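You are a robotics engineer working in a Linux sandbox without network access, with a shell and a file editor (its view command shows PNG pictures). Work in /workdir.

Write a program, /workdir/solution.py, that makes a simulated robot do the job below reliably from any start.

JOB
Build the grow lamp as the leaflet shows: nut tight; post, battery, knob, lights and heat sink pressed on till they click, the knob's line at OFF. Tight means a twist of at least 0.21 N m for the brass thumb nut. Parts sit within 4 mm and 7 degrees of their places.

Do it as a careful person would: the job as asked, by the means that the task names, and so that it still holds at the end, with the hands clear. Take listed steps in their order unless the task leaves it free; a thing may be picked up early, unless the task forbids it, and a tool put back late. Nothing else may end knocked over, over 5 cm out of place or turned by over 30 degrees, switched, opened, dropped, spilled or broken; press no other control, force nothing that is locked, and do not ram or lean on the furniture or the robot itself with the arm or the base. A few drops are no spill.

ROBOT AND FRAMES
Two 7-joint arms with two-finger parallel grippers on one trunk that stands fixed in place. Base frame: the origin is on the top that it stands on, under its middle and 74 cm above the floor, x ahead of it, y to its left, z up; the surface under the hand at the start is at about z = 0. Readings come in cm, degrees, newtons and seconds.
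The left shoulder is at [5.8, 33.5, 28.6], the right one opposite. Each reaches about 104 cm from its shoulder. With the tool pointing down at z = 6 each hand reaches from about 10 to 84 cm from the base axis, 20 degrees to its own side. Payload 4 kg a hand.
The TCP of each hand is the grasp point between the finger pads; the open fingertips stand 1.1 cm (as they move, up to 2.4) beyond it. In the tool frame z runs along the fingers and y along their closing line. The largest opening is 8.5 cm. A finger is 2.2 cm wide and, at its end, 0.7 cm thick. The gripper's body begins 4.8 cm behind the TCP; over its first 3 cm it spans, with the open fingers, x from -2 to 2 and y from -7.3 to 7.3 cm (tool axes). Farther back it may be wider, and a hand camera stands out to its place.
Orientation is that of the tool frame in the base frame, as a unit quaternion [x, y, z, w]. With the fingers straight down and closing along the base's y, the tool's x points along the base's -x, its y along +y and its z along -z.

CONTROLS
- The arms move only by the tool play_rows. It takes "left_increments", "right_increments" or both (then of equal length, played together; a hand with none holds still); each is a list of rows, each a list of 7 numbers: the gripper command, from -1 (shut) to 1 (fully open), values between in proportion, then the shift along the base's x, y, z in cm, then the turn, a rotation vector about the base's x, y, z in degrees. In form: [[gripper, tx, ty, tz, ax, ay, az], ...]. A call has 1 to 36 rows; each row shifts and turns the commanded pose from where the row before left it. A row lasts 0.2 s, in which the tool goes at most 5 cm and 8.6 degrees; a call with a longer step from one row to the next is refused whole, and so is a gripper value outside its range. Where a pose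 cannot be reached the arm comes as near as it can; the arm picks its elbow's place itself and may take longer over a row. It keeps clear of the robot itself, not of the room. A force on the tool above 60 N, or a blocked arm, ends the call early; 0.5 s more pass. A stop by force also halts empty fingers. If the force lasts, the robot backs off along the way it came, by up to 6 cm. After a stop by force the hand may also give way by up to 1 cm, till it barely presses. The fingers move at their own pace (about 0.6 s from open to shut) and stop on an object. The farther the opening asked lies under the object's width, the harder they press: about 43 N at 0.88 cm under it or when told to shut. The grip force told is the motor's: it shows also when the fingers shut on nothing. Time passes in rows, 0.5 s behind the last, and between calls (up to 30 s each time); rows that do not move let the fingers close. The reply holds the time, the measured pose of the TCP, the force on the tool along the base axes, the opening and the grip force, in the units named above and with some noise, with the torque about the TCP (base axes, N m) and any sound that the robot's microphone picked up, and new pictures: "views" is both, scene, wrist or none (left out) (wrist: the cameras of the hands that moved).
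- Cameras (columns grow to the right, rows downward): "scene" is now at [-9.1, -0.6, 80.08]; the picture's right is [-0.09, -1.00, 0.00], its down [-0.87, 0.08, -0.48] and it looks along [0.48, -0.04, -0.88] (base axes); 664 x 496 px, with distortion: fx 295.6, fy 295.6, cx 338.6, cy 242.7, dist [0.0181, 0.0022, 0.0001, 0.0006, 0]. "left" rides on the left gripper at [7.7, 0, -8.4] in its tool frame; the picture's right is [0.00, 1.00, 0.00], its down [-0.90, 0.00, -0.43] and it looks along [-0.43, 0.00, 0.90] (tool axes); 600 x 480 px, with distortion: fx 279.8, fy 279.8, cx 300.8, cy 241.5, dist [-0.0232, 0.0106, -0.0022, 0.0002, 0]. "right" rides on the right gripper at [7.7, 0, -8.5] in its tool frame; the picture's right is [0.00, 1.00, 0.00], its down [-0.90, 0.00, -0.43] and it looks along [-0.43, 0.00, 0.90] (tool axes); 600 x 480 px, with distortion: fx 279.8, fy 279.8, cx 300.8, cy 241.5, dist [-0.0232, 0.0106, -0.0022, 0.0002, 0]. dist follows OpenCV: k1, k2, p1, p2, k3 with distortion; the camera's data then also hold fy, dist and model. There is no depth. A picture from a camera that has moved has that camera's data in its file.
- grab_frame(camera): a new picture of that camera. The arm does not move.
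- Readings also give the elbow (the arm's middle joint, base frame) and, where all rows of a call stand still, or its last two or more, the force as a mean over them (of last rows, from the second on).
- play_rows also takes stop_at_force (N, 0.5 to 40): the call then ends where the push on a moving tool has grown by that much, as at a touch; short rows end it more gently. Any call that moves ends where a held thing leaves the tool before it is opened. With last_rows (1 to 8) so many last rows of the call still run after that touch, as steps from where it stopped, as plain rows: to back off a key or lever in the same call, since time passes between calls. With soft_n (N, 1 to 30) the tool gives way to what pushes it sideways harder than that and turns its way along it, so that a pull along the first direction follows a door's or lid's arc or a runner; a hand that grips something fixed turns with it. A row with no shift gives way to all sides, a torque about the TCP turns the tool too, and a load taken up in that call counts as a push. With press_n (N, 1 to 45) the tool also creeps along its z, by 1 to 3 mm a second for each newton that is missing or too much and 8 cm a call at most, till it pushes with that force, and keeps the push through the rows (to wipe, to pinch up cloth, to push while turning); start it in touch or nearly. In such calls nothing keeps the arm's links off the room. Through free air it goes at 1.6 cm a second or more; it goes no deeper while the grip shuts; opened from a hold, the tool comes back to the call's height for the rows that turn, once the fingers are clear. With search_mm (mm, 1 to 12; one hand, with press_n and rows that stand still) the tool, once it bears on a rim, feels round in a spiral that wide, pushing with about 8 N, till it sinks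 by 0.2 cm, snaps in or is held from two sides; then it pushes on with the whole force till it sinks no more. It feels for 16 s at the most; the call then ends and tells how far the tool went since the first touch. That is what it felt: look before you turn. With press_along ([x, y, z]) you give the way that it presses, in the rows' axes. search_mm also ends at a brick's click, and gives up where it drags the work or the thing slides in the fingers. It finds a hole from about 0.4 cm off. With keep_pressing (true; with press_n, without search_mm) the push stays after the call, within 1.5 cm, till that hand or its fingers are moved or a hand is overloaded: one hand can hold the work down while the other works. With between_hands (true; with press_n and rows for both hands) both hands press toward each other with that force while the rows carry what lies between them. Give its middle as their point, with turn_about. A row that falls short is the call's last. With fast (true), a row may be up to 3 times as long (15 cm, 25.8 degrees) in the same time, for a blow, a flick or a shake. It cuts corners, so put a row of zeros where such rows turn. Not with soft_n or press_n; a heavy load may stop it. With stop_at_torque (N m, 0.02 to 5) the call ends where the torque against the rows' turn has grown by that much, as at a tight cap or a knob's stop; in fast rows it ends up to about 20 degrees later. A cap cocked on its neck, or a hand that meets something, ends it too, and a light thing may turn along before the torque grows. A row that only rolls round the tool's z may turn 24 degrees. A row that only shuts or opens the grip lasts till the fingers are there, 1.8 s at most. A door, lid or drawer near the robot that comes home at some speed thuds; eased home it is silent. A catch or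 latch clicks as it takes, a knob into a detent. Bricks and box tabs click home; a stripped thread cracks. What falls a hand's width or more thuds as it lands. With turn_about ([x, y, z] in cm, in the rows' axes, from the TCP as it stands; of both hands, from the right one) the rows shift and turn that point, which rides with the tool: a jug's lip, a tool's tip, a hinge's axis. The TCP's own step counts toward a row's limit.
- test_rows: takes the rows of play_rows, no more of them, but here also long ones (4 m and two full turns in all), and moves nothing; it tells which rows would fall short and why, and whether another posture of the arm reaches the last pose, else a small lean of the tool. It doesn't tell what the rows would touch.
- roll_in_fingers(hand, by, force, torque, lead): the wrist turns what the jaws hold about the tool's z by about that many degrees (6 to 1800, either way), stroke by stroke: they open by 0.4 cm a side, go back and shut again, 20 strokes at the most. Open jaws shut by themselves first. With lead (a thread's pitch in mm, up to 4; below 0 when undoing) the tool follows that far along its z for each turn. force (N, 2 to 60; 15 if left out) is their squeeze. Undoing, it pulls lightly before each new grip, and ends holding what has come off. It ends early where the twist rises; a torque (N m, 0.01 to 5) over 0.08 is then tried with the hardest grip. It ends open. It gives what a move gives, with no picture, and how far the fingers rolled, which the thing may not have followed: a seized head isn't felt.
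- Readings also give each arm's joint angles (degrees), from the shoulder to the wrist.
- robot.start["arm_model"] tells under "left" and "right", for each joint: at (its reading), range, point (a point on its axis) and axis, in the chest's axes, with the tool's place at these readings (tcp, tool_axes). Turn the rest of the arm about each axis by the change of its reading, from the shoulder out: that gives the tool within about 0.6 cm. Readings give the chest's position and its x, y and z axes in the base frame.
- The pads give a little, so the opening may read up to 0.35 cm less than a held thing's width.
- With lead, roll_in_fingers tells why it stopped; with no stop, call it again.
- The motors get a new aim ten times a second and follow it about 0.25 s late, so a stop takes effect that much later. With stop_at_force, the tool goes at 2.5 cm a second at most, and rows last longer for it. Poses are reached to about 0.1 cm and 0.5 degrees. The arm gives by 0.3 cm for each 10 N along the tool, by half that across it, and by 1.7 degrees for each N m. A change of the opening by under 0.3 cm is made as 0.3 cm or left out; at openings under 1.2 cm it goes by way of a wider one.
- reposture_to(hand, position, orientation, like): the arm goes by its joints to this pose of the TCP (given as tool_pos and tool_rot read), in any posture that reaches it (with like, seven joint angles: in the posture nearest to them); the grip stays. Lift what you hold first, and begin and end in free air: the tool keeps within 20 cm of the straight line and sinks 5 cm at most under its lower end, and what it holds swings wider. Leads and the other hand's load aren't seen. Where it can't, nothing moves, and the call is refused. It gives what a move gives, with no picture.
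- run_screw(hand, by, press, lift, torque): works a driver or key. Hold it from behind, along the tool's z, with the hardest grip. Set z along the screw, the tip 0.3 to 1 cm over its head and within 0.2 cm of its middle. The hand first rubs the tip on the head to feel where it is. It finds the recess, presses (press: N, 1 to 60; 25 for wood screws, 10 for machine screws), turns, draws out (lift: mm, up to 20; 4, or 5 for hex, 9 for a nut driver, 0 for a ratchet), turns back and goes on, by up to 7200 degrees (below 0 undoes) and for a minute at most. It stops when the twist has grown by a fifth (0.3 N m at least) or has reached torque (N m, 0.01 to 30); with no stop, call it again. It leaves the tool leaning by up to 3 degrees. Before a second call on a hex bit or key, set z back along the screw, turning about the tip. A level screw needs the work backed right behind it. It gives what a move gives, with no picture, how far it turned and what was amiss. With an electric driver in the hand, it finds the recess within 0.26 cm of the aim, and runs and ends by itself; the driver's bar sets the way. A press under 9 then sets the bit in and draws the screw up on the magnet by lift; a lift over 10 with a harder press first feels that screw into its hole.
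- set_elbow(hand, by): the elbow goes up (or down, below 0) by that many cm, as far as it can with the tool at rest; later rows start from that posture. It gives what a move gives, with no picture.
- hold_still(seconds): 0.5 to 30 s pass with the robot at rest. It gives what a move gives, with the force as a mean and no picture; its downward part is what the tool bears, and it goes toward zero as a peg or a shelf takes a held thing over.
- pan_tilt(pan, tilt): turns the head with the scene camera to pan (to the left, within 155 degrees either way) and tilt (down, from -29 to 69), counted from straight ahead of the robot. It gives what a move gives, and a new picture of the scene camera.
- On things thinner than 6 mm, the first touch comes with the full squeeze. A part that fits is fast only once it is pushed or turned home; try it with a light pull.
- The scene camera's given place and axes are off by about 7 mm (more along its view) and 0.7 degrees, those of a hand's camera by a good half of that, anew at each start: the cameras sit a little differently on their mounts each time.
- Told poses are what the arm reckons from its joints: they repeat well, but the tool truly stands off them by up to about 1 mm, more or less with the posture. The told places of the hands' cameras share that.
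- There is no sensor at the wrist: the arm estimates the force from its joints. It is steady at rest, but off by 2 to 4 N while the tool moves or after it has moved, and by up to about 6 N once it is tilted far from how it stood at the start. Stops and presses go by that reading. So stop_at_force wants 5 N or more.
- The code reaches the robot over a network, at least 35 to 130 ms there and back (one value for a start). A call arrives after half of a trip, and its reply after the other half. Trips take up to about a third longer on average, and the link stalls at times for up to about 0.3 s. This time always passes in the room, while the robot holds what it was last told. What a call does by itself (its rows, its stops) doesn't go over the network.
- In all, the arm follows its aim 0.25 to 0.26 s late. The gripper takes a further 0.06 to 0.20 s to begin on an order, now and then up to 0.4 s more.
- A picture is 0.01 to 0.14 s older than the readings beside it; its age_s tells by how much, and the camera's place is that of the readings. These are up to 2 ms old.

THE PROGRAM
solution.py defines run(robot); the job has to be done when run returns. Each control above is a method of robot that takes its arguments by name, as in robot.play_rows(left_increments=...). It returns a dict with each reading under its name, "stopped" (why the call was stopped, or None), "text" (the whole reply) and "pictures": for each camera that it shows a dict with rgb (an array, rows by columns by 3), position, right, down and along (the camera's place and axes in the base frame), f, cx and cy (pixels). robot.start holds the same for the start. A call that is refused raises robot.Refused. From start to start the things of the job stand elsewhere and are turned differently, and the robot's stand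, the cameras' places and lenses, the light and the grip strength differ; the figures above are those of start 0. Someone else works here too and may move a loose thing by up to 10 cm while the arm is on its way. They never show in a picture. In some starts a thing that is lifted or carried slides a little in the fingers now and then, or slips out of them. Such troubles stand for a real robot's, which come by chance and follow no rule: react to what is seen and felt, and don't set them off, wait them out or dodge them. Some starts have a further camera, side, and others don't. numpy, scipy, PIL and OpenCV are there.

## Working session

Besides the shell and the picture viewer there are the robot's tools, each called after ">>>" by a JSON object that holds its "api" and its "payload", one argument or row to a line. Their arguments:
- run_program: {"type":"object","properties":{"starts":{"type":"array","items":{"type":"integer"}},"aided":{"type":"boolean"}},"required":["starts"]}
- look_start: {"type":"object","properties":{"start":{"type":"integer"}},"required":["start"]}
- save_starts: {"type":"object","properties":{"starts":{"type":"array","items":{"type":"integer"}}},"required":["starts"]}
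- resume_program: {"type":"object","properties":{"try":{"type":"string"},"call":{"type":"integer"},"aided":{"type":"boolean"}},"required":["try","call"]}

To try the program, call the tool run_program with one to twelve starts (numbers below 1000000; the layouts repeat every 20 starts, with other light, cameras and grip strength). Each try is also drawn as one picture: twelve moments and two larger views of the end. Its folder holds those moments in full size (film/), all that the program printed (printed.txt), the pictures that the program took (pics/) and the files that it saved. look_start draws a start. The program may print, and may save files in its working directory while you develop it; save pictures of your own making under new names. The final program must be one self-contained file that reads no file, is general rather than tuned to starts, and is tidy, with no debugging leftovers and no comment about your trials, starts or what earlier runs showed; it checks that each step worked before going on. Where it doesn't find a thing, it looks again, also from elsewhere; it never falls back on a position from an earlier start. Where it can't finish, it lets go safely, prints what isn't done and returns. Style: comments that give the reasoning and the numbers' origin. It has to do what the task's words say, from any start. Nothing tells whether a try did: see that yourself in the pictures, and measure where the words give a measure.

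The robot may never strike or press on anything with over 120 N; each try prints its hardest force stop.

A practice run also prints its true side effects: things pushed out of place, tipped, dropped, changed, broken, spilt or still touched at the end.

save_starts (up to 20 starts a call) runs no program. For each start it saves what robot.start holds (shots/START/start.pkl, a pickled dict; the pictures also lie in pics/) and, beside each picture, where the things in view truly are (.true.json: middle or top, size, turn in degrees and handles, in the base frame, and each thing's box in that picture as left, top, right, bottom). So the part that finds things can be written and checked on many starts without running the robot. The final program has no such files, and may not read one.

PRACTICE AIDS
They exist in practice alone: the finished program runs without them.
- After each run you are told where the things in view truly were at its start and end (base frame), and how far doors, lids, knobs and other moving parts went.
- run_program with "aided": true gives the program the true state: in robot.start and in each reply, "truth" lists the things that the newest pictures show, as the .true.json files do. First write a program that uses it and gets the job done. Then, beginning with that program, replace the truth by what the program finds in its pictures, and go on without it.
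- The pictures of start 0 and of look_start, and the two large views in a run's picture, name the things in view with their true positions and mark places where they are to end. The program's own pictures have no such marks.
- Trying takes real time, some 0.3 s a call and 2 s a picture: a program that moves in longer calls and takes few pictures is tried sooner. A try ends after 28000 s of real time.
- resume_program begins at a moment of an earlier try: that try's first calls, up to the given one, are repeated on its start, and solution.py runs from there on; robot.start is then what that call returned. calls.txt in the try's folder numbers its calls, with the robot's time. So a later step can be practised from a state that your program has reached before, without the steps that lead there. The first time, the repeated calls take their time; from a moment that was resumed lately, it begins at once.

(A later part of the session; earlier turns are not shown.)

```bash
cd /workdir; cat src/35_search.py src/50_arm.py
```

```text
# ---------------------------------------------------------------- finding things

def batches(places, views, radius):
    """Each view with batches of the places that it shows, in its camera's frame."""
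    for view in views:
        back = inverse(view.camera)
        middles = np.float32(apply(back, places))
        some = np.flatnonzero(view.within(view.pixels(middles), -8 * radius) & (middles[:, 2] > 5))
        for i in range(0, len(some), 4000):
            yield view, back[:3, :3], some[i:i + 4000], middles[some[i:i + 4000], None]


def colour_near(colour, places, views):
    """The share of the views that show the colour close to each place."""
    cross = np.vstack([0 * X, 0.85 * np.eye(3), -0.85 * np.eye(3)])
    found, sought = np.zeros(len(places)), np.full(len(places), 0.2)
    for view, back, some, middles in batches(places, views, 0):
        uv = view.pixels(middles + np.float32(cross @ back.T))
        weight = sample(view.open_pixels, uv[:, :1])[:, 0]
        found[some] += weight * sample(view.likeness(colour), uv).max(1)
        sought[some] += weight
    return found / sought


def colour_match(shape, R, places, views):
    """For the shape turned by R with its middle at each of the places: the share
    of its spots facing the cameras that have their colours."""
    if not shape.spots:
        return np.ones(len(places))
    P, N, colours = shape.spots
    P, N = (P - shape.middle) @ R.T, N @ R.T
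    found, sought = np.zeros(len(places)), np.ones(len(places))
    for view, back, some, middles in batches(places, views, shape.radius):
        front = unit(view.camera[:3, 3] - places[some]) @ N.T > 0.3
        for colour in set(colours[front.any(0)]):
            k = (colours == colour) & front.any(0)
            uv = view.pixels(middles + np.float32(P[k] @ back.T))
            weight = front[:, k] * view.within(uv) * sample(view.open_pixels, uv)
            found[some] += (weight * sample(view.likeness(colour), uv)).sum(1)
            sought[some] += weight.sum(1)
    return found / sought


def edge_match(shape, R, places, views, step):
    """The same for its edges: how well they run with the pictures' grain, blurred
    to suit the step between the places."""
    edges = [column[::len(column) // 160 + 1] for column in shape.edges]
    found, sought = np.zeros(len(places)), np.full(len(places), 10.0)
    for view, back, some, middles in batches(places, views, shape.radius):
        front = facing(edges, (view.camera[:3, 3] - places[some]) @ R + shape.middle)
        k = front.any(0)
        P, along = (np.float32(v[k] @ R.T @ back.T) for v in (edges[0] - shape.middle, edges[1]))
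        Q = middles + P
        uv = view.pixels(Q)
        du, dv = np.moveaxis(along[:, :2] - Q[..., :2] / np.maximum(Q[..., 2:], 1) * along[:, 2:], 2, 0)
        weight = front[:, k] * view.within(uv) * sample(view.open_pixels, uv)
        blur = round(0.55 * step * view.lens['f'] / np.median(middles[..., 2]) + 0.5)
        grain = sample(view.grain(min(blur, 8)), uv)
        run = (grain[..., 0] * (du * du - dv * dv) + grain[..., 1] * 2 * du * dv) / (du * du + dv * dv + 1e-9)
        found[some] += (weight * np.minimum(run, 0.8)).sum(1)
        sought[some] += weight.sum(1)
    return found / sought


def best_views(point, views, count=4):
    """The views that show a point from nearest by."""
    def distance(view):
        Q = apply(inverse(view.camera), point)
        uv = view.pixels(Q)
        shown = Q[2] > 2 and view.within(uv, 20) and sample(view.open_pixels, uv[None, None])[0, 0] > 0.5
        return np.linalg.norm(Q) + 100 * (not shown)
    return sorted(views, key=distance)[:count]


def colours_shown(body, views):
    """The share of the body's spots in plain sight that have their colours."""
    found, sought = 0.3, 0.3
    for view in views if body.shape.spots else ():
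        P, N, colours = body.shape.spots
        T = view.place(body)
        eye = apply(inverse(T), view.camera[:3, 3])
        uv = view.pixels(apply(inverse(view.camera) @ T, P))
        seen = ((unit(eye - P) * N).sum(1) > 0.3) & view.within(uv) & ~body.shape.hides(P, eye, -0.08)
        for k in np.flatnonzero(seen & view.unblocked(apply(T, P), body)):
            # In the hand's shadow, or turned from the light, white is a third as bright.
            rgb = sample(view.soft, uv[None, k:k + 1])
            found += max(likeness(rgb, colours[k])[0, 0], 0.75 * likeness(rgb, colours[k], 1.2)[0, 0])
            sought += 1
    return found / sought


def colour_beyond(body, colour, views):
    """The share of a halo just outside the body's outline that has the colour still,
    as when a small model is laid over a piece of something larger."""
    found, sought = 0.0, 1.0
    for view in views:
        Q = apply(inverse(view.camera) @ view.place(body), body.shape.corners)
        if Q[:, 2].min() > 2:
            uv = view.pixels(Q)
            grown = uv[:, None] + Shape.outline(O, 2.5 + 0.3 * view.lens['f'] / Q[:, 2].mean(), 0)[::6, :2]
            hull = cv2.convexHull(np.float32(grown.reshape(-1, 2)))[:, 0]
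            halo = np.linspace(hull, np.roll(hull, 1, 0), 8)
            weight = view.within(halo) * sample(view.open_pixels, halo) * np.linalg.norm(halo[1] - halo[0], axis=1)
            found += (weight * sample(view.likeness(colour), halo)).sum()
            sought += weight.sum()
    return found / sought


def read_line(knob, views):
    """The knob turned so that its line lies on the reddest ray of its top, and how
    clearly that ray stands out, from 0 to 1."""
    angles = np.radians(np.arange(0, 360, 2))
    rays = np.array([np.c_[-r * np.sin(angles), r * np.cos(angles), np.full(180, 1.8)] for r in (0.45, 0.65, 0.85, 1.05)])
    redness, total = np.zeros(180), 1e-9
    for view in views:
        T = view.place(knob)
        eye = apply(inverse(T), view.camera[:3, 3]) - 1.8 * Z
        uv = view.pixels(apply(inverse(view.camera) @ T, rays))
        if unit(eye)[2] > 0.25 and view.within(uv).all():
            rgb, weight = sample(view.soft, uv) + 8, 1 / (eye @ eye)
            seen = view.unblocked(apply(T, rays.reshape(-1, 3)), knob).reshape(4, -1)
            redness += weight * (seen * np.log(rgb[..., 0] / rgb[..., 1])).mean(0)
            total += weight
    redness = (redness - np.median(redness)) / total
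    peak = np.maximum(redness - 0.6 * redness.max(), 0)
    T = knob.pose @ frame(R=turn(heading([peak @ np.cos(angles), peak @ np.sin(angles)]) * Z))
    return Body(knob.shape, T, knob.in_hand, knob.score), min(redness.max() / 0.08, 1)


def ribbed(body, views):
    """How strongly lines run over the body's middle, from 0 to 1."""
    spots = [view.pixels(apply(inverse(view.camera) @ view.place(body), [[body.shape.middle]])) for view in views]
    return min(1, np.mean([np.linalg.norm(sample(view.grain(3), uv)) for view, uv in zip(views, spots)]))


def appraise(body, views, sigma, reaches=COARSE):
    """The body fitted, with a score for how far edges and colours bear it out."""
    body = fit(body, views, sigma, reaches)
    up = views[0].place(body)[2, 2]
    if body.shape is KINDS['knob'].shape:
        body, line = read_line(body, views)
        body = fit(body, views, np.minimum(sigma, 0.5), FINE[2:])
        body.score *= 0.6 + 0.4 * line if up > 0.5 else 0.9
    if body.shape is KINDS['nut'].shape and up < -0.5:
        body.score *= 1.25      # an upright nut has no edge that an overturned one lacks
    if body.shape is KINDS['heat sink'].shape and up < -0.5:
        body.score *= 1 - 0.5 * ribbed(body, views)         # its underside has no fins
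    body.score *= colours_shown(body, views) ** 0.5
    return body


def refit(body, views, sigmas):
    """The body fitted with the least of these freedoms that explains the pictures
    nearly as well as any, as a free fit also follows every glint and shadow."""
    best = None
    for sigma in sigmas:
        other = max((appraise(best or body, views, sigma, reaches) for reaches in (COARSE, WIDE)), key=score_of)
        if best is None or other.score > 1.15 * best.score + 0.04:
            best = other
    return best


def tumbled(body, views):
    """The body at the slant that fits best, as one that fell may lean on anything."""
    best, middle = body, middle_of(body)
    for tilt, yaw in itertools.product((5, 20, 35), range(0, 360, 45)):
        R = turn(tilt * turn(yaw * Z) @ X) @ body.pose[:3, :3]
        other = Body(body.shape, frame(middle - R @ body.shape.middle, R))
        other.pose = shifted(other.pose, (lowest(body) - lowest(other)) * Z)
        best = max(best, appraise(other, views, [0.5, 0.5, 0.5, 5, 5, 5], WIDE[2:]), key=score_of)
    return best


def search(kind, views, ground, rests=None, fallen=False):
    """Tries the thing at every place and heading, first by colour, then by edges, and
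    fits the best few.  ground(step) gives the places where it might stand."""
    shape = kind.shape
    step = float(np.clip(shape.radius / 11, 0.35, 1.2))
    places, starts = ground(step), []
    if kind.colour:
        share = colour_near(kind.colour, places + shape.middle[2] * Z, views)
        places = places[share > max(0.35, 0.7 * share.max(initial=0))]
    for rest in rests or kind.rests + kind.propped * fallen:
        period = kind.period if rest in (UPRIGHT, UPSIDE_DOWN) else 360
        tries = []
        for yaw in np.linspace(0, period, int(math.radians(period) * shape.radius / step / 1.5) + 1, endpoint=False):
            R = turn(yaw * Z) @ turn(rest)
            middles = places - ((shape.corners - shape.middle) @ R[2]).min() * Z
            colour = colour_match(shape, R, middles, views)
            good = np.flatnonzero(colour > max(0.3, 0.6 * colour.max(initial=0)))
            worth = colour[good] ** 0.5 * edge_match(shape, R, middles[good], views, step)
            tries += [(worth[i], yaw, middles[good[i]], R) for i in np.argsort(-worth)[:40]]
        kept = []
        for one in sorted(tries, key=lambda t: -t[0]):
            if len(kept) < 3 and all(np.linalg.norm(one[2] - other[2]) > 4 * step
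                                     or abs(wrap(one[1] - other[1], period or 1)) > 40 for other in kept):
                kept.append(one)
        starts += kept

    def weighed(body):
        near = best_views(middle_of(body), views)
        score = body.score * (1 - 0.6 * colour_beyond(body, kind.colour, near) if kind.colour else 1)
        # In doubt, a thing still stands as it was laid out.
        return replace(body, score=score * (1 if body.pose[2, 2] > 0.9 else 0.92))

    fits = [appraise(Body(shape, frame(middle - R @ shape.middle, R)), best_views(middle, views),
                     [step, step, 0.1, 0.3, 0.3, 8], (6 * step + 2,) + COARSE)
            for worth, _, middle, R in starts if worth > 0.6 * max(start[0] for start in starts)]
    found = sorted(map(weighed, fits), key=score_of, reverse=True)
    if fallen:
        for body in sorted(fits, key=lambda body: -weighed(body).score)[:3]:
            leaning = weighed(tumbled(body, best_views(middle_of(body), views)))
            if leaning.score > 1.1 * found[0].score + 0.04:
                found.insert(0, leaning)
    for view in views:
        view.forget()
    return found


# ---------------------------------------------------------------- the arms

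UPPER_ARM, FOREARM, HAND = 42.1, 31.45, 30.95       # link lengths in arm_model
NEAREST, FARTHEST = 25.5, 72.0      # wrist from shoulder, a little inside the elbow's range
ARMS_APART = 12.5       # between the arms' axes; the robot stops them at about 11
ARM_GIRTH = 8.0         # the links' radius, and 3 cm to spare
OPEN = 8.5
GIVE = 0.05                         # cm by which a pressing arm's order leads it, per newton


class Setback(Exception):
    """A step went wrong in a way that another look and try may mend."""


class Lost(Setback):
    """A thing was looked for all over the table, and not found."""


def yaw_and_lean(R):
    """A tool orientation as a yaw followed by a lean (a level rotation vector)."""
    lean = unit(np.cross(R[:, 2], Z)) * angle_between(-R[:, 2], Z)
    return heading((turn(-lean) @ R @ DOWN)[:, 0]), lean


def apart(A, B, cm, degrees):
    d = offset(A, B)
    return bool(np.linalg.norm(d[:3]) > cm or np.linalg.norm(d[3:]) > degrees)


class Arm:
    """One arm with its hand and camera."""

    def __init__(self, robot, side):
        self.robot, self.side, self.reply = robot, side, robot.start
        self.sign = 1 if side == 'right' else -1        # the arms are mirror images
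        self.shoulder = np.array([6.0, -33.0 * self.sign, robot.start['chest position'][2]])
        self.told_mount = inverse(self.pose) @ told_camera(robot.start['pictures'][side])
        self.mounts_read = 0
        self.correction = np.eye(4)     # the true camera in the frame of the told one
        self.order = self.pose          # the commanded pose, to which the rows add
        self.opening = OPEN
        self.held, self.held_width = None, 0.0      # the body in the fingers
        self.clicks = 0
        self.trail = []                 # the way by which it came to its last stop
        self.rest = frame([38, -57 * self.sign, 27], aim(-150 * self.sign))     # beyond the trays
        self.neighbour = self.bones(self.rest) * [1, -1, 1]     # the other arm, at its rest
        self.corner = np.array([np.inf, -np.inf])       # of window and wall, once it is known

    @property
    def pose(self):
        R = Rotation.from_quat(self.reply[self.side + '_tool_rot']).as_matrix()
        return frame(self.reply[self.side + '_tool_pos'], R)

    @property
    def width(self):
        return self.reply[self.side + '_width']

    @property
    def upward_force(self):
        return self.reply[self.side + '_contact_force'][2]

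    @property
    def joints(self):
        return np.array(self.reply[self.side + '_joint angles'])

    @property
    def mount(self):
        return self.told_mount @ self.correction

    def polar(self, T):
        """Bearing, level distance and height of the wrist, from the shoulder."""
        d = T[:3, 3] - HAND * T[:3, 2] - self.shoulder
        return heading(d), math.hypot(d[0], d[1]), d[2]

    def twist(self, T):
        """About where the last joint stands at a pose; it ends at 175 either way."""
        return wrap(180 + self.sign * (yaw_and_lean(T[:3, :3])[0] - self.polar(T)[0]))

    def posture(self, T):
        """The joint angles of a pose with the elbow straight up."""
        bearing, out, up = self.polar(T)
        span = np.clip(math.hypot(out, up), 12, UPPER_ARM + FOREARM - 0.01)
        bend = math.acos((span ** 2 - UPPER_ARM ** 2 - FOREARM ** 2) / (2 * UPPER_ARM * FOREARM))
        dip = math.atan2(out, up) - math.asin(FOREARM * math.sin(bend) / span)
        M = (turn(bearing * Z) @ turn(math.degrees(dip + bend) * Y)).T @ T[:3, :3]
        roll = wrap(heading(M[:, 2]), 180)
        M = turn(-roll * Z) @ M
        return np.array([self.sign * bearing, math.degrees(dip), 0, math.degrees(bend), -self.sign * roll,
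                         heading(M[[2, 0], 2]), wrap(180 - self.sign * heading(M[1, [1, 0]]))])

    def bones(self, T):
        """Points along the arm's axis at a pose, from the shoulder to the gripper's body."""
        bearing, dip = self.posture(T)[:2] * [self.sign, 1]
        elbow = self.shoulder + turn(bearing * Z) @ turn(dip * Y) @ (UPPER_ARM * Z)
        joints = np.array([self.shoulder, elbow, apply(T, -HAND * Z), apply(T, -10 * Z)])
        return np.linspace(joints[:-1], joints[1:], 8).reshape(-1, 3)

    def leeway(self, T):
        """How far a pose is inside the arm's reach, and clear of the other arm and the room."""
        span, bones = math.hypot(*self.polar(T)[1:]), self.bones(T)
        return min(span - NEAREST, FARTHEST - span, cdist(bones, self.neighbour).min() - ARMS_APART,
                   ((self.corner - bones[:, :2]) * [1, -1]).min() - ARM_GIRTH)

    def strain(self, T):
        """What a pose costs: nothing in the middle of the joints' ranges, more near
        their ends or with the upper arm plumb, infinite out of reach."""
        _, out, up = self.polar(T)
        if not NEAREST <= math.hypot(out, up) <= FARTHEST or out < 12:
            return np.inf
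        q, leeway = self.posture(T), self.leeway(T)
        twist = max(abs(self.twist(T)), abs(q[6]))
        if twist > 150 or abs(q[5]) > 108 or leeway < 0:
            return np.inf
        return (max(0, twist - 120) / 60 + max(0, 8 - q[1]) / 10 + max(0, 3.5 - leeway) / 5
                + max(0, 20 - abs(q[5])) / 20)

    def swing(self, A, B, bulge=0.0):
        """Poses from A to B along which the wrist circles the shoulder, bulging forward
        midway, and the last joint keeps off its ends."""
        ends = []
        for T in (A, B):
            bearing, out, up = self.polar(T)
            yaw = bearing + self.sign * (self.twist(T) - 180)
            ends.append(np.r_[bearing, out, up, yaw, yaw_and_lean(T[:3, :3])[1]])
        change = np.abs(ends[1] - ends[0])
        steps = max((np.linalg.norm(B[:3, 3] - A[:3, 3]) + 2 * abs(bulge)) / 2.5, (change[3] + np.linalg.norm(change[4:])) / 8)
        poses = []
        for share in np.linspace(0, 1, int(steps) + 2):
            bearing, out, up, yaw, *lean = ends[0] + share * (ends[1] - ends[0])
            R = turn(lean) @ aim(yaw)
            wrist = turn(bearing * Z) @ [out, 0, up] + bulge * math.sqrt(4 * share * (1 - share)) * X
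            poses.append(frame(self.shoulder + wrist + HAND * R[:, 2], R))
        return poses

    def row(self, step=np.zeros(6)):
        return [self.opening / 4.25 - 1, *map(float, step)]

    def take(self, reply):
        self.reply = reply
        self.clicks += any(line.startswith('heard') and 'snap' in line
                           for line in reply['text'].splitlines())
        return reply

    def play(self, rows, **options):
        return self.take(self.robot.play_rows(**{self.side + '_increments': rows}, **options))

    def move(self, path, step=4.5, **options):
        """Follows the poses.  Gives False if it was stopped or fell short."""
        rows, ends = [], []
        for A, B in zip([self.order] + path, path):
            d = offset(A, B)
            n = int(max(np.linalg.norm(d[:3]) / step, np.linalg.norm(d[3:]) / 8.4)) + 1
            rows += [self.row(d / n)] * n
            ends += [nudged(A, d * (i + 1) / n) for i in range(n)]
        for i in range(0, len(rows), 36):
            stopped = self.play(rows[i:i + 36], **options)['stopped']
            goal = ends[i:i + 36][-1]
            if stopped or apart(goal, self.pose, 1.0, 4):
                self.order = self.pose
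                self.trail = ends[:np.argmin([np.linalg.norm(offset(T, self.pose)) for T in ends])]
                return False
            # The arm ends some 0.3 mm off its order, anew each time; an offset that
            # lasts means that the order was misjudged, as it is after a press.
            self.order = nudged(goal, offset(goal, self.pose) * (1 if apart(goal, self.pose, 0.17, 1) else 0.25))
        return True

    def fingers(self, opening):
        self.opening = min(opening, OPEN)
        self.play([self.row()])

    def press(self, force, rows=7, **options):
        """Pushes straight down with that force, and stays pushing."""
        stopped = self.play([self.row()] * rows, press_n=float(force), press_along=[0, 0, -1], **options)['stopped']
        felt = 0 if stopped else np.clip(self.upward_force, 0, force)
        self.order = shifted(self.pose, -GIVE * felt * Z)

    def yield_to_sides(self):
        """Takes off the sideways load that a search may leave."""
        if np.hypot(*self.reply[self.side + '_contact_force'][:2]) > 6:
            self.press(10, soft_n=4)

    def shove(self, by):
        """Orders the pressing tool that much deeper."""
        self.order = shifted(self.order, -by * Z)
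        if self.play([self.row(np.r_[-by * Z, 0, 0, 0])])['stopped']:
            self.order = self.pose

    def repose(self):
        """Puts the elbow back up, with the tool ending where it is."""
        self.take(self.robot.reposture_to(
            hand=self.side, position=self.order[:3, 3].tolist(), like=self.posture(self.order).tolist(),
            orientation=Rotation.from_matrix(self.order[:3, :3]).as_quat().tolist()))

    def look(self):
        """A picture at rest.  The camera's place on the hand is averaged over all of
        them, as each reading of the tool is off by some 0.3 mm."""
        self.play([self.row()], views='wrist')
        view = View(self, self.reply)
        self.mounts_read += 1
        reading = inverse(self.pose) @ view.told
        self.told_mount = nudged(self.told_mount, offset(self.told_mount, reading) / self.mounts_read)
        return view
```

```bash
cd /workdir; cat src/60_scene.py src/70_plan.py
```

```text
# ---------------------------------------------------------------- the table and what is on it

TABLE = Body(Shape().prism((40, 0), (200, 200), -10, 0, edges=''), np.eye(4))
TRUNK = Body(Shape().prism(O, 7, 0, 70, edges='').prism((6, 33), 6, 0, 36, edges='')
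             .prism((6, -33), 6, 0, 36, edges=''), np.eye(4))
CORNER = (22, -74)      # where the window behind the table meets the wall on its right, from the leaflet


def nearby(a, b, room, way=None):
    """Whether two bodies' bounding spheres come within room, or would along a way."""
    d = middle_of(b) - middle_of(a)
    if way is not None:
        d = d - max(d @ way, 0) * way
    return np.linalg.norm(d) < a.shape.radius + b.shape.radius + room


def skin_near(a, b, room, way=None):
    """The points of a's skin that may matter to b, in b's frame."""
    if a is TABLE:
        return np.zeros((0, 3))
    P = apply(inverse(b.pose) @ a.pose, a.shape.skin)
    d = P - b.shape.middle
    if way is not None:
        d = np.cross(d, way @ b.pose[:3, :3])
    return P[(d * d).sum(1) < (b.shape.radius + room) ** 2]


def crowding(mover, obstacles):
    """A cost that grows as the mover nears things, infinite where it would touch."""
    cost = 0.0
    for other in obstacles:
        if nearby(mover, other, 1.5):
            for a, b in ((mover, other), (other, mover)):
                P = skin_near(a, b, 1.5)
                gaps = b.shape.gaps(P).min(1, initial=9)
                if gaps.min() < 0.06:
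                    return np.inf
                cost += 0.5 * np.exp(-(gaps if b is other else gaps.min()) / 0.4).sum()
    return cost


def way_clear(mover, obstacles, way, margin):
    """How far the mover must go that way to be past all things by the margin."""
    need = 0.0
    for other in obstacles:
        if nearby(mover, other, 2 * margin, way):
            for a, b, w in ((mover, other, way), (other, mover, -way)):
                P = skin_near(a, b, 2 * margin, w)
                need = max(need, b.shape.way_out(P, w @ b.pose[:3, :3], margin).max(initial=0))
    return need


class Scene:
    """Where each thing was last seen, and which parts are on the lamp."""

    def __init__(self):
        self.things, self.built = {}, []
        self.corner = np.array([82, -np.inf])

    def others(self, *names):
        return [body for name, body in self.things.items() if name not in names]

    def put(self, name, body):
        """Notes a thing's place.  What is built onto it goes along with it."""
        self.things[name] = body
        for part in self.built:
            if STEP_OF[part].on == name:
                self.put(part, Body(KINDS[part].shape, self.seat(STEP_OF[part])))

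    def floor(self, points):
        """The height of the table, the tray or the foot under each point."""
        heights = np.zeros(len(points))
        for name, half, top in (('yellow tray', (12.2, 14.2), TRAY_FLOOR), ('grey tray', (12.2, 14.2), TRAY_FLOOR),
                                ('foot', (11.5, 7), DECK)):
            if name in self.things:
                heights[(np.abs(apply(inverse(self.things[name].pose), points)[:, :2]) < half).all(1)] = top
        return heights

    def ground(self, name, centre, reach):
        """Gives the places where a thing may rest within reach of the centre, by their step."""
        def places(step):
            P = np.mgrid[-reach:reach:step, -reach:reach:step, 0:1].reshape(3, -1).T
            P = P[np.hypot(P[:, 0], P[:, 1]) <= reach] + [centre[0], centre[1], 0]
            # Drip tubes lie along the wall, and look much like a lying post.
            P = P[(P[:, 0] > 2) & (P[:, 0] < self.corner[0] - 10) & (P[:, 1] > self.corner[1] + 16)]
            if name not in STEP_OF:
                return P
            P[:, 2] = self.floor(P)
            for other, body in self.things.items():
                q = apply(inverse(body.pose), P)
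                if other == 'leaflet':          # its pictures of the parts must not be taken for them
                    P = P[(q[:, 1] < 0) | (np.abs(q[:, 0]) > 21 + q[:, 1])]
                elif other in STEP_OF and other != name:
                    taken = np.linalg.norm(q - body.shape.middle, axis=1) < body.shape.radius + 1
                    taken[taken] = body.shape.gaps(q[taken] + 0.5 * body.pose[2, :3]).min(0) < 0.3
                    P = P[~taken]
            return P
        return places

    def rested(self, name):
        """A thing where it was last seen, but at the height and tilt that its support
        gives it, as a camera tells these worst."""
        body = self.things[name]
        if name not in STEP_OF:
            return on_table(body)
        if name in self.built or self.seated(name, 0.4):
            seat = self.seat(STEP_OF[name])
            if name == 'head' and 'nut' not in self.built:
                seat = seat @ frame(0.05 * Z, turn(DROOP * Y))
            R = turn_onto(body.pose[:3, 2], seat[:3, 2]) @ body.pose[:3, :3]
            return Body(body.shape, frame((*body.pose[:2, 3], seat[2, 3]), R))
        body = squared(body, Z)
        gap = lowest(body) - self.floor(middle_of(body)[None])[0]
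        return Body(body.shape, shifted(body.pose, -gap * (abs(gap) < 0.45) * Z))

    def seat(self, step):
        """The pose in which a part is to end."""
        carrier = self.things[step.on].pose
        yaw = heading((carrier if step.on == 'head' else self.things['foot'].pose)[:3, 0])
        height = {'foot': 0, 'post': DECK, 'head': DECK + STEP_OF['head'].seat[2]}[step.on]
        # The stud and the collar on it stay plumb, however the head may hang.
        above = apply(carrier, (0, 0, step.seat[2] if step.on == 'post' else 1.0 * (step.on == 'head')))
        return frame((*above[:2], height), turn(yaw * Z)) @ frame(step.seat)

    def misfit(self, name):
        """How far a part is from its seat: sideways, upward, in tilt and in heading."""
        step, T = STEP_OF[name], self.things[name].pose
        d = offset(self.seat(step), T)
        return math.hypot(d[0], d[1]), d[2], angle_between(T[:3, 2], Z), wrap(d[5], step.period) if step.period else 0

    def seated(self, name, height):
        """Whether a part stands in its seat, proud of it by no more than height."""
        if STEP_OF[name].on not in ['foot'] + self.built:
            return False
        aside, up, tilt, _ = self.misfit(name)
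        return aside < 0.45 and up < height and tilt < 7


# ---------------------------------------------------------------- planning

OVERHEAD = 24.0         # shut fingertips clear the finished lamp (18 high) by over 3 cm
STANDOFF = 4.0          # the hand waits this far back from a part to look at it
STEEPEST = 62           # at a greater slant the hand's body meets the table
LEANS = (0, 10, -10, 20, -20, 30, -30, 45, -45, 60, -60, 75, -75, 90, -90, 105, -105, 120, -120, 135, -135,
         150, -150, 165, -165, 180)


@dataclass(eq=False)
class Plan:
    arm: Arm
    step: Step
    hold: Hold
    grasp: np.ndarray       # the tool in the part's frame
    opening: float
    goal: np.ndarray        # the pose in which the part is to be let go
    cost: float


def hand_at(T, width):
    return Body(gripper(round(min(width, OPEN), 1), True), T)


def backed(T, by):
    return shifted(T, -by * T[:3, 2])


def slant(T):
    return angle_between(T[:3, 2], -Z)


def pose_cost(arm, T, widths, obstacles):
    """What it costs to bring the hand to a pose along its z and to work the fingers there."""
    if slant(T) > STEEPEST:
        return np.inf
    cost = max(arm.strain(T), arm.strain(backed(T, STANDOFF)), arm.strain(shifted(T, 5 * Z)))
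    cost += slant(T) / 20 + max(slant(T) - 48, 0) / 10
    for width in widths:
        if cost < np.inf:
            cost += crowding(hand_at(T, width), obstacles) / len(widths)
    if cost < np.inf and way_clear(hand_at(T, max(widths)), obstacles, -T[:3, 2], 0) > 0:
        return np.inf
    return cost


def grasp_pose(hold, yaw, lean, depth, side):
    """The tool in the part's frame, with the fingertips depth past the band's middle
    and side beside it."""
    R = aim(yaw, lean)
    return frame(hold.middle + (depth - fingertip(hold.width)) * R[:, 2] + side * R[:, 0], R)


def bites(hold, lean):
    """The depths and side shifts at which the pads may take a band, each with a cost for
    the share of it that isn't well inside them.  A leaning finger has a low corner, which
    the shift brings over a flat part."""
    half, (slope, _, rise) = (hold.high - hold.low) / 2, aim(0, lean)[2]
    band = np.linspace(-half, half, 9)
    for depth in np.arange(half * abs(rise) + 0.6 * abs(slope), -0.25, -max(0.15, half / 5)):
        for side in (0, 0.3, -0.3, 0.6, -0.6) if 0.4 < abs(slope) < 0.9 else (0,):
            inside = np.minimum(1.1 - np.abs(band * slope - side), depth - band * rise)
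            if inside.max() > 0.3:          # with less, the fingertips ride over it
                yield depth, side, 2.6 * np.clip(1 - inside / 0.3, 0, 1).mean() + abs(side) / 2


def plan_move(arms, step, part, goals, obstacles, failed=(), leans=LEANS):
    """The best way to take a part and bring it to one of the goals, or None if no arm can
    do it in one grip.  Grips like the failed ones (an arm and a tool's pose each) count as worse."""
    styles, spins = [], step.spins
    starts = [part.pose @ spin for spin in spins]
    for hold, lean in itertools.product(step.holds, leans):
        for yaw in hold.yaws:
            turned = frame(R=aim(yaw, lean))
            ends = [min(poses, key=lambda T: slant(T @ turned)) for poses in (starts, goals)]
            here, there = (slant(T @ turned) for T in ends)
            for depth, side, cost in bites(hold, lean) if max(here, there) < STEEPEST else ():
                grasp = grasp_pose(hold, yaw, lean, depth, side)
                if all(lowest(hand_at(T @ grasp, hold.width)) > lowest(Body(part.shape, T)) + 0.06 for T in ends):
                    styles.append((hold.cost + cost + (here + there) / 20, hold.cost + cost, there, hold, grasp))
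    best = Plan(None, step, None, None, 0, None, np.inf)
    for least, cost, there, hold, grasp in sorted(styles, key=lambda style: style[0]):
        if least + 0.7 > best.cost:         # the floor's nearness alone costs about that
            break
        if crowding(hand_at(grasp, hold.width + 0.7), [Body(part.shape, np.eye(4))]) == np.inf:
            continue
        for arm in arms:
            taking, spin, room = np.inf, None, None
            for turned, (gap, tight) in itertools.product(spins, ((1.8, 0), (0.9, 0.5))):
                T = part.pose @ turned @ grasp
                total = cost + tight + sum(1.5 for other, P in failed if other is arm and not apart(P, T, 3, 40))
                if total + slant(T) / 20 < min(taking, best.cost - there / 20):
                    total += pose_cost(arm, T, (hold.width, hold.width + gap), obstacles)
                    if total < taking:
                        taking, spin, room = total, turned, gap
            for goal in goals:
                if taking + slant(goal @ grasp) / 20 + 0.2 < best.cost:
                    total = taking + pose_cost(arm, goal @ grasp, (hold.width, hold.width + 1.2), obstacles)
                    if total < best.cost:
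                        best = Plan(arm, step, hold, spin @ grasp, hold.width + room, goal @ inverse(spin), total)
    return best if best.arm else None


def open_to_grip(arms, hold, pose, obstacles):
    """Whether a part standing on its edge can be taken from its top side, at half a slant."""
    T = min((pose @ grasp_pose(hold, 0, lean, -0.2, 0) for lean in (45, -45)), key=slant)
    return any(pose_cost(arm, P, (hold.width + 1.2,), obstacles) < 4.2
               for arm in arms for P in (T, T @ frame(R=turn(180 * Z))))


def plan_poke(arms, point, obstacles):
    """An arm, and a pose that sets the lowest edge of its shut fingertips on the point."""
    best = (np.inf, None, None)
    for lean in LEANS[:9]:
        for (rank, arm), yaw in itertools.product(enumerate(arms), range(0, 360, 20)):
            R = aim(yaw, lean)
            T = frame(point - fingertip(0) * R[:, 2] - np.sign(R[2, 0].round(3)) * -0.9 * R[:, 0], R)
            cost = rank + pose_cost(arm, T, (0,), obstacles) + abs(arm.twist(T) - arm.twist(arm.order)) / 300
            best = min(best, (cost, arm, T), key=lambda option: option[0])
        if best[0] < 2 + abs(lean) / 20:
            break
    return best[1:]


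def movers(arm, T):
    """The hand at a pose, and what it holds."""
    return [hand_at(T, max(arm.width, arm.opening))] + ([Body(arm.held.shape, T @ arm.held.pose)] if arm.held else [])


def in_the_open(arm, T, obstacles):
    """The first pose back from T at which the lamp's head isn't in the way up."""
    roofs = [body for body in obstacles if lowest(body) > 10]
    poses = (backed(T, by) for by in range(0, 24, 2))
    return next((P for P in poses if not any(way_clear(mover, roofs, Z, 0) for mover in movers(arm, P))), T)


def plan_route(arm, T, obstacles, walls):
    """Poses to T: straight up, over the obstacles and round the walls, and straight
    down.  A part is carried low, and round tall things rather than over them."""
    best, start, end = (np.inf, None), in_the_open(arm, arm.order, obstacles), in_the_open(arm, T, obstacles)
    for bulge in (0, 6, -6, 12, -12):
        poses = arm.swing(start, end, bulge)
        lifts = [max(way_clear(mover, obstacles, Z, 1.3 if arm.held else 2.0) for mover in movers(arm, P)) for P in poses]
        # The arm follows a quarter of a second late and cuts corners: so it rises two
        # poses early, sinks as many late, and waits a row at either end.
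        heights = np.array([P[2, 3] for P in poses])
        tops = np.where(np.array(lifts) > 0, heights + lifts, 0)
        lifts = np.maximum(maximum_filter(tops, 5, mode='nearest') - heights, 0)
        poses = [shifted(P, lift * Z) for P, lift in zip(poses, lifts)]
        beyond = sum(arm.leeway(P) < -1 or crowding(movers(arm, P)[0], walls) == np.inf for P in poses)
        cost = lifts.mean() + abs(bulge) / 6 + 10 * beyond
        best = min(best, (cost, poses[:1] + poses + poses[-1:]), key=lambda option: option[0])
        if not beyond and (lifts.max() < 4 or not arm.held):
            break
    return [start] * 2 * apart(start, arm.order, 1, 1) + best[1] + [end] * 2 * apart(end, T, 1, 1) + [T]


def plan_view(arm, target, twist, height=OVERHEAD):
    """A pose at that height from which the camera has the target in the clear half
    of its picture, with the last joint near twist; and its cost."""
    options = []
    for lean in (0, 10, 20, 30, -10, -20):
        R = aim(heading(target - arm.shoulder) + arm.sign * (twist - 180), lean)
        ray, eye = R @ arm.mount[:3, :3] @ (0, -0.2, 1), R @ arm.mount[:3, 3]
        T = frame(target + ray * (height + eye[2] - target[2]) / ray[2] - eye, R)
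        options.append((arm.strain(T) + abs(lean) / 40, T))
    return min(options, key=lambda option: option[0])
```

```bash
cd /workdir; sed -n 1,300p src/80_job.py
```

```text
# ---------------------------------------------------------------- the job

SURE = 0.42         # true fits score 0.5 to 0.9, chance fits mostly under 0.35
# How far a thing may be from where it was last seen (three shifts, three turns):
STANDING = [0.3, 0.3, 0.03, 0.15, 0.15, 2]          # squarely on its support,
LEANING = [0.3, 0.3, 0.3, 3, 3, 3]                  # on or against something else,
HELD = [0.08, 0.06, 0.02, 0.15, 0.3, 1]             # fast in the fingers (tool axes)
MIDDLE = np.array([32.0, -4.0, 0.0])        # of the table's part between the arms
TRAY_OF = {name: 'grey tray' if name in ('head', 'heat sink') or 'light' in name else 'yellow tray' for name in KINDS}


class Builder:
    """Works with one arm at a time while the other waits at the table's side."""

    def __init__(self, robot):
        self.robot, self.scene = robot, Scene()
        self.arms = [Arm(robot, 'right'), Arm(robot, 'left')]
        self.parked = set()
        self.grips, self.failed = [], []        # tried in this try at a step, and in earlier ones
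        self.clicks_before, self.pokes, self.detours, self.fell = 0, 0, 0, False        # of the step in hand

    # ---- moving

    def obstacles(self, *but):
        return [TABLE, TRUNK] + self.scene.others(*but)

    def park(self, arm):
        if arm not in self.parked:
            self.route(arm, arm.rest)
            self.parked.add(arm)

    def travel(self, arm, T):
        for other in self.arms:
            if other is not arm:
                self.park(other)
        self.parked.discard(arm)
        self.route(arm, T)

    def route(self, arm, T):
        for attempt in range(3):
            if attempt or abs(arm.joints[2]) > 50 and arm.order[2, 3] > OVERHEAD - 1:
                # The elbow has wandered, and a joint may be at its end: mend that high up.
                arm.move([shifted(arm.order, max(OVERHEAD + 3 - arm.order[2, 3], 0) * Z)])
                self.feel(arm)
                arm.repose()
            walls = [TRUNK] + [hand_at(other.order, OPEN) for other in self.arms if other is not arm]
            if arm.move(plan_route(arm, T, self.scene.others() + [TABLE], walls), 3.0 if arm.held else 4.5):
                return self.feel(arm)
            met = arm.reply['stopped']
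            arm.move(arm.trail[:-4:-1])
            self.feel(arm)
            if met:
                break
        raise Setback('the arm did not get there')

    def feel(self, arm):
        """Checks that what the hand holds is still between its fingers."""
        if arm.held and arm.width < arm.held_width - 0.5:
            raise Setback('it slipped out of the fingers')

    # ---- seeing

    def note_blockers(self, views):
        """Tells the views which known things may hide others."""
        for view in views:
            view.blockers = self.scene.others() + ([view.arm.held] if view.arm.held else [])

    def look_at(self, arm, target, twists):
        views = []
        for twist in twists:
            cost, T = plan_view(arm, target, twist)
            if cost < np.inf:
                self.travel(arm, T)
                views.append(arm.look())
        return views

    def sweep(self, arm, turned=0):
        """Views of the middle of the table from all round, then of the arm's own side."""
        views = self.look_at(arm, MIDDLE, np.array([-125, -45, 45, 125]) + turned)
        for x, y, twist in ((31, 24, 50), (28, 33, 0), (31, 45, -40)):
            views += self.look_at(arm, np.array([x, -y * arm.sign, 0.0]), [twist + turned])
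        return views

    def find(self, name, views, centre, reach, rests=None, fallen=False):
        """Searches the views for a thing, and notes it if it is there."""
        self.note_blockers(views)
        found = search(KINDS[name], views, self.scene.ground(name, centre, reach), rests, fallen)
        if found and found[0].score > SURE:
            self.scene.put(name, found[0])
            self.scene.put(name, self.scene.rested(name))
            return True
        return False

    def survey(self):
        """Calibrates both cameras on the foot, and finds everything on the table."""
        for turned in (0, 20, -20):
            views = [view for arm in self.arms for view in self.sweep(arm, turned)]
            found = search(KINDS['foot'], views[:4] + views[-7:-3], self.scene.ground('foot', MIDDLE, 26))
            if found and all(calibrate(arm, found[0], [v for v in views if v.arm is arm]) > 0.5 for arm in self.arms):
                self.scene.put('foot', appraise(found[0], views, [0.5, 0.5, 0.02, 0.02, 0.02, 2]))
                break
        else:
            raise Setback('the foot is nowhere to be seen')
        self.find('yellow tray', views, (32, 27), 20)
        self.find('grey tray', views, (32, -33), 20)
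        if not self.find('leaflet', views, (52, -4), 20):
            # Unseen, it is taken to stand as near as the trays leave room for.
            self.scene.put('leaflet', Body(KINDS['leaflet'].shape, frame((46, -4, 0), turn(-90 * Z))))
        for knower in (self.scene, *self.arms):
            knower.corner = self.scene.things['leaflet'].pose[:2, 3] + CORNER
        # Large parts first, so that no piece of one is taken for a small part, and the
        # knob before the white light, from which only its line tells it.
        for step in sorted(STEPS, key=lambda step: -round(KINDS[step.part].shape.radius)):
            tray = self.scene.things.get(TRAY_OF[step.part])
            if tray and step.part in STANDS and self.find(
                    step.part, views, apply(tray.pose, (*STANDS[step.part], 0)), 1.5, [UPRIGHT]):
                continue
            if not (tray and self.find(step.part, views, middle_of(tray), 24)):
                self.find(step.part, views, MIDDLE, 65)
        for arm in self.arms[::-1]:
            self.calibrate_near(arm, [view for view in views if view.arm is arm])

    def calibrate_near(self, arm, views):
        """From one height a shift of the camera looks much like a turn of it: two views
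        of the foot from as near as the work will be tell them apart."""
        foot, near = self.scene.things['foot'], []
        for twists in ((-90, -60, -120, -30), (90, 120, 60, 30))[::1 if arm.twist(arm.order) < 0 else -1]:
            poses = (plan_view(arm, foot.pose[:3, 3], twist, height)[1] for height in (9, 13) for twist in twists)
            T = next((T for T in poses if pose_cost(arm, T, (OPEN,), self.obstacles()) < 2), None)
            if T is not None:
                self.travel(arm, T)
                near.append(arm.look())
        if near and self.follow('foot', near):
            calibrate(arm, foot, views + near)

    def look_round(self, centre, arm=None):
        """Three views of a place from above."""
        arm = arm or min(self.arms, key=lambda arm: plan_view(arm, centre, 0)[0] + 0.5 * (arm in self.parked))
        return self.look_at(arm, centre, (-90, 0, 90) if arm.twist(arm.order) < 0 else (90, 0, -90))

    def locate(self, name, arm=None):
        """Finds a thing that isn't where it was: near by first, then all over the table."""
        last, part = self.scene.things.get(name), name in STEP_OF
        if last and part and self.scene.seated(name, 2) and self.follow(name, self.look_round(middle_of(last), arm)):
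            return
        if last:
            centre = middle_of(last) * [1, 1, 0]
            if self.find(name, self.look_round(centre, arm), centre, 22, fallen=part):
                return
        for turned in (10, -20):
            views = [view for arm in ([arm] if arm else self.arms) for view in self.sweep(arm, turned)]
            if self.find(name, views, MIDDLE, 65, fallen=part):
                return
        raise Lost(f'the {name} is nowhere to be seen')

    def follow(self, name, views):
        """Fits a thing anew from where it was.  Gives whether it is there still."""
        self.note_blockers(views)
        last, fixed = self.scene.rested(name), name == 'foot' or name in self.scene.built
        body = refit(last, views, (STANDING,) if fixed else (STANDING, LEANING))
        if name == 'nut':
            body = max(body, appraise(flipped(last), views, STANDING), key=score_of)
        if body.score > SURE:
            self.scene.put(name, body)
        return body.score > SURE

    def follow_held(self, arm, views):
        """Measures how the part lies in the fingers.  One camera tells its depth and tilt
        less well than the table did on which it stood, so these stand unless it has slid:
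        that is downward, and only a long part also swings."""
        self.feel(arm)
        self.note_blockers(views)
        held, down = arm.held, -views[-1].tool[2, :3] * [1, 0, 1]
        long = held.shape.radius > 5
        slid = [0.1 + 0.3 * abs(down[0]), 0.06, 0.1 + 0.3 * abs(down[2]), 0.3, 3 if long else 0.5, 2]
        best = refit(held, views, (HELD, slid))
        if best.score < max(SURE, 0.7 * held.score):
            pivot = frame(Z * (fingertip(arm.width) - 0.5))
            for drop, tilt in itertools.product((0, 0.5, 1.0, 1.5), (0, -7, 7, -15, 15, -25, 25) if long else (0,)):
                T = shifted(pivot @ frame(R=turn(tilt * Y)) @ inverse(pivot) @ held.pose, drop * down)
                other = appraise(Body(held.shape, T, True), views, slid)
                if other.score > 1.15 * best.score + 0.04:
                    best = other
        if best.score > 0.3:
            arm.held = best

    # ---- taking and leaving

    def resting_poses(self, name, part, rests):
        """Poses in which a part may be left, for each free place, nearest first: one in easy
        reach, with room for the hand."""
        shape, obstacles, room = part.shape, self.obstacles(name), Shape().prism(O, 5.5, 0.15, 30, edges='')
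        turns = [turn(yaw * Z) @ turn(rest) for rest in rests for yaw in range(0, 360, 20)]
        given = []
        for p in sorted(self.scene.ground(name, MIDDLE, 42)(3.0), key=lambda p: np.linalg.norm(p - middle_of(part))):
            if (16 < p[0] < 46 and p[2] < DECK and all(np.linalg.norm(p - other) > 8 for other in given)
                    and any(arm.leeway(frame(p + 3 * Z, DOWN)) > 4 for arm in self.arms)
                    and crowding(Body(room, frame(p)), obstacles) < np.inf):
                poses = [frame(p - (R @ shape.middle) * [1, 1, 0] - lowest(Body(shape, frame(R=R))) * Z, R) for R in turns]
                poses = [T for T in poses if not way_clear(Body(shape, shifted(T, 1.2 * Z)), obstacles, Z, 1.0)]
                if poses:
                    given.append(p)
                    yield poses

    def choose(self, step):
        """A plan to seat the part, or to leave it somewhere from where that is easier;
        and whether it is the first of these."""
        part, obstacles = self.scene.things[step.part], self.obstacles(step.part)
        upright, overturned = part.pose[2, 2] > 0.7, part.pose[2, 2] < -0.5
        goals = [shifted(self.scene.seat(step), step.proud * Z) @ spin for spin in step.spins]
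        plan = None
        if upright or step.part != 'knob':          # a lying knob doesn't show its line
            leans = (0,) if step.part == 'nut' else LEANS       # the wrist must spin the nut about its axis
            plan = plan_move(self.arms, step, part, goals, obstacles, self.failed, leans)
        # A part goes in best from an upright grip, but the post would hardly stand on the table.
        if plan and (upright and (plan.cost < 6.5 or self.detours) or step.part == 'post' or self.detours > 3):
            return plan, True
        # One grip turns a part by a quarter.  So one that is overturned, or lies with its top
        # side hemmed in, is first laid on its edge with that side open to the next grip.
        stand, edge = (UPRIGHT,), (ON_END, np.negative(ON_END))
        for rests in [stand] if upright else [edge, (UPSIDE_DOWN,)] if overturned else [stand, edge]:
            for goals in itertools.islice(self.resting_poses(step.part, part, rests), 10 if rests is edge else 4):
                if rests is edge:
                    goals = [goal for goal in goals if open_to_grip(self.arms, step.holds[0], goal, obstacles)]
                detour = goals and plan_move(self.arms, step.unmarked, part, goals, obstacles, self.failed)
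                if upright:
                    worth = detour and not (plan and plan.cost + 2 < detour.cost)
                else:
                    worth = detour and (detour.cost < 8.5 or self.detours)
                if worth:
                    return detour, False
        if plan:
            return plan, True
        raise Setback('no grip reaches it')

    def grip(self, plan):
        """Shuts the fingers on the part.  Gives False if it wasn't where it had been planned for."""
        arm, name, things = plan.arm, plan.step.part, self.scene.things
        planned = things[name].pose
        arm.opening = min(plan.opening, OPEN)
        self.grips.append((arm, planned @ plan.grasp))
        self.travel(arm, backed(planned @ plan.grasp, STANDOFF))
        views = [arm.look()]
        if not self.follow(name, views):
            self.locate(name)
            return False
        seen = things[name].pose
        if not plan.step.period:        # a round part may be taken at any heading
            seen = frame(seen[:3, 3], turn_onto(planned[:3, 2], seen[:3, 2]) @ planned[:3, :3])
        if apart(planned @ plan.grasp, seen @ plan.grasp, 0.7, 12):
            return False
        T = seen @ plan.grasp
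        if not arm.move([backed(T, STANDOFF), T], 1.0, stop_at_force=10):
            arm.move([backed(arm.order, 0.2)])
        views.append(arm.look())
        there = self.follow(name, views[1:]) and self.follow(name, views)
        held = inverse(views[1].tool) @ things[name].pose
        aim_error = apply(held, plan.hold.middle) - apply(inverse(plan.grasp), plan.hold.middle)
        if not there or np.abs(aim_error).max() > 0.45:
            arm.move([backed(arm.order, STANDOFF)], 2.0)
            self.locate(name)
            raise Setback('it is not between the fingers')
        if np.abs(aim_error[:2]).max() > 0.08:
            aim_error[2] = 0
            arm.move([shifted(arm.order, arm.order[:3, :3] @ aim_error)])
            held = shifted(held, -aim_error)
        arm.fingers(0)
        if not -0.4 < arm.width - plan.hold.width < 0.25:
            self.let_go(arm, plan.opening)
            self.locate(name)
            raise Setback('the fingers missed it')
        held = shifted(held, -apply(held, plan.hold.middle)[1] * Y)
        arm.held, arm.held_width = squared(Body(things.pop(name).shape, held, True), Y), arm.width
        return True

    def let_go(self, arm, opening):
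        arm.fingers(opening)
        arm.held = None
        # The first row takes back what a press has left of its push.
        arm.move([arm.pose, backed(arm.pose, 1.0), backed(arm.pose, STANDOFF)], 2.5)

    def set_down(self, arm, step, goal, T):
        """Leaves the held part at the goal, with the tool at about T."""
        self.travel(arm, shifted(self.tool_for(arm, step, T, goal), 2 * Z))
        self.follow_held(arm, [arm.look()])
        T = self.tool_for(arm, step, T, goal)
        arm.move([shifted(T, 1.5 * Z), shifted(T, 0.3 * Z)], 1.0, stop_at_force=12)
        self.touch_down(arm, 6)
        self.scene.put(step.part, Body(arm.held.shape, frame(arm.pose[:3, 3], T[:3, :3]) @ arm.held.pose))
        self.let_go(arm, arm.width + 1.6)

    def put_away(self, arm, step):
        """Leaves the held part at a free place, upright if the grip allows it."""
        part, rests, options = Body(arm.held.shape, arm.pose @ arm.held.pose), KINDS[step.part].rests, []
        for goals in self.resting_poses(step.part, part, rests + (ON_END,)):
            for goal in goals:
                T = goal @ inverse(arm.held.pose)
                cost = pose_cost(arm, T, (arm.width, arm.width + 1.6), self.obstacles())
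```

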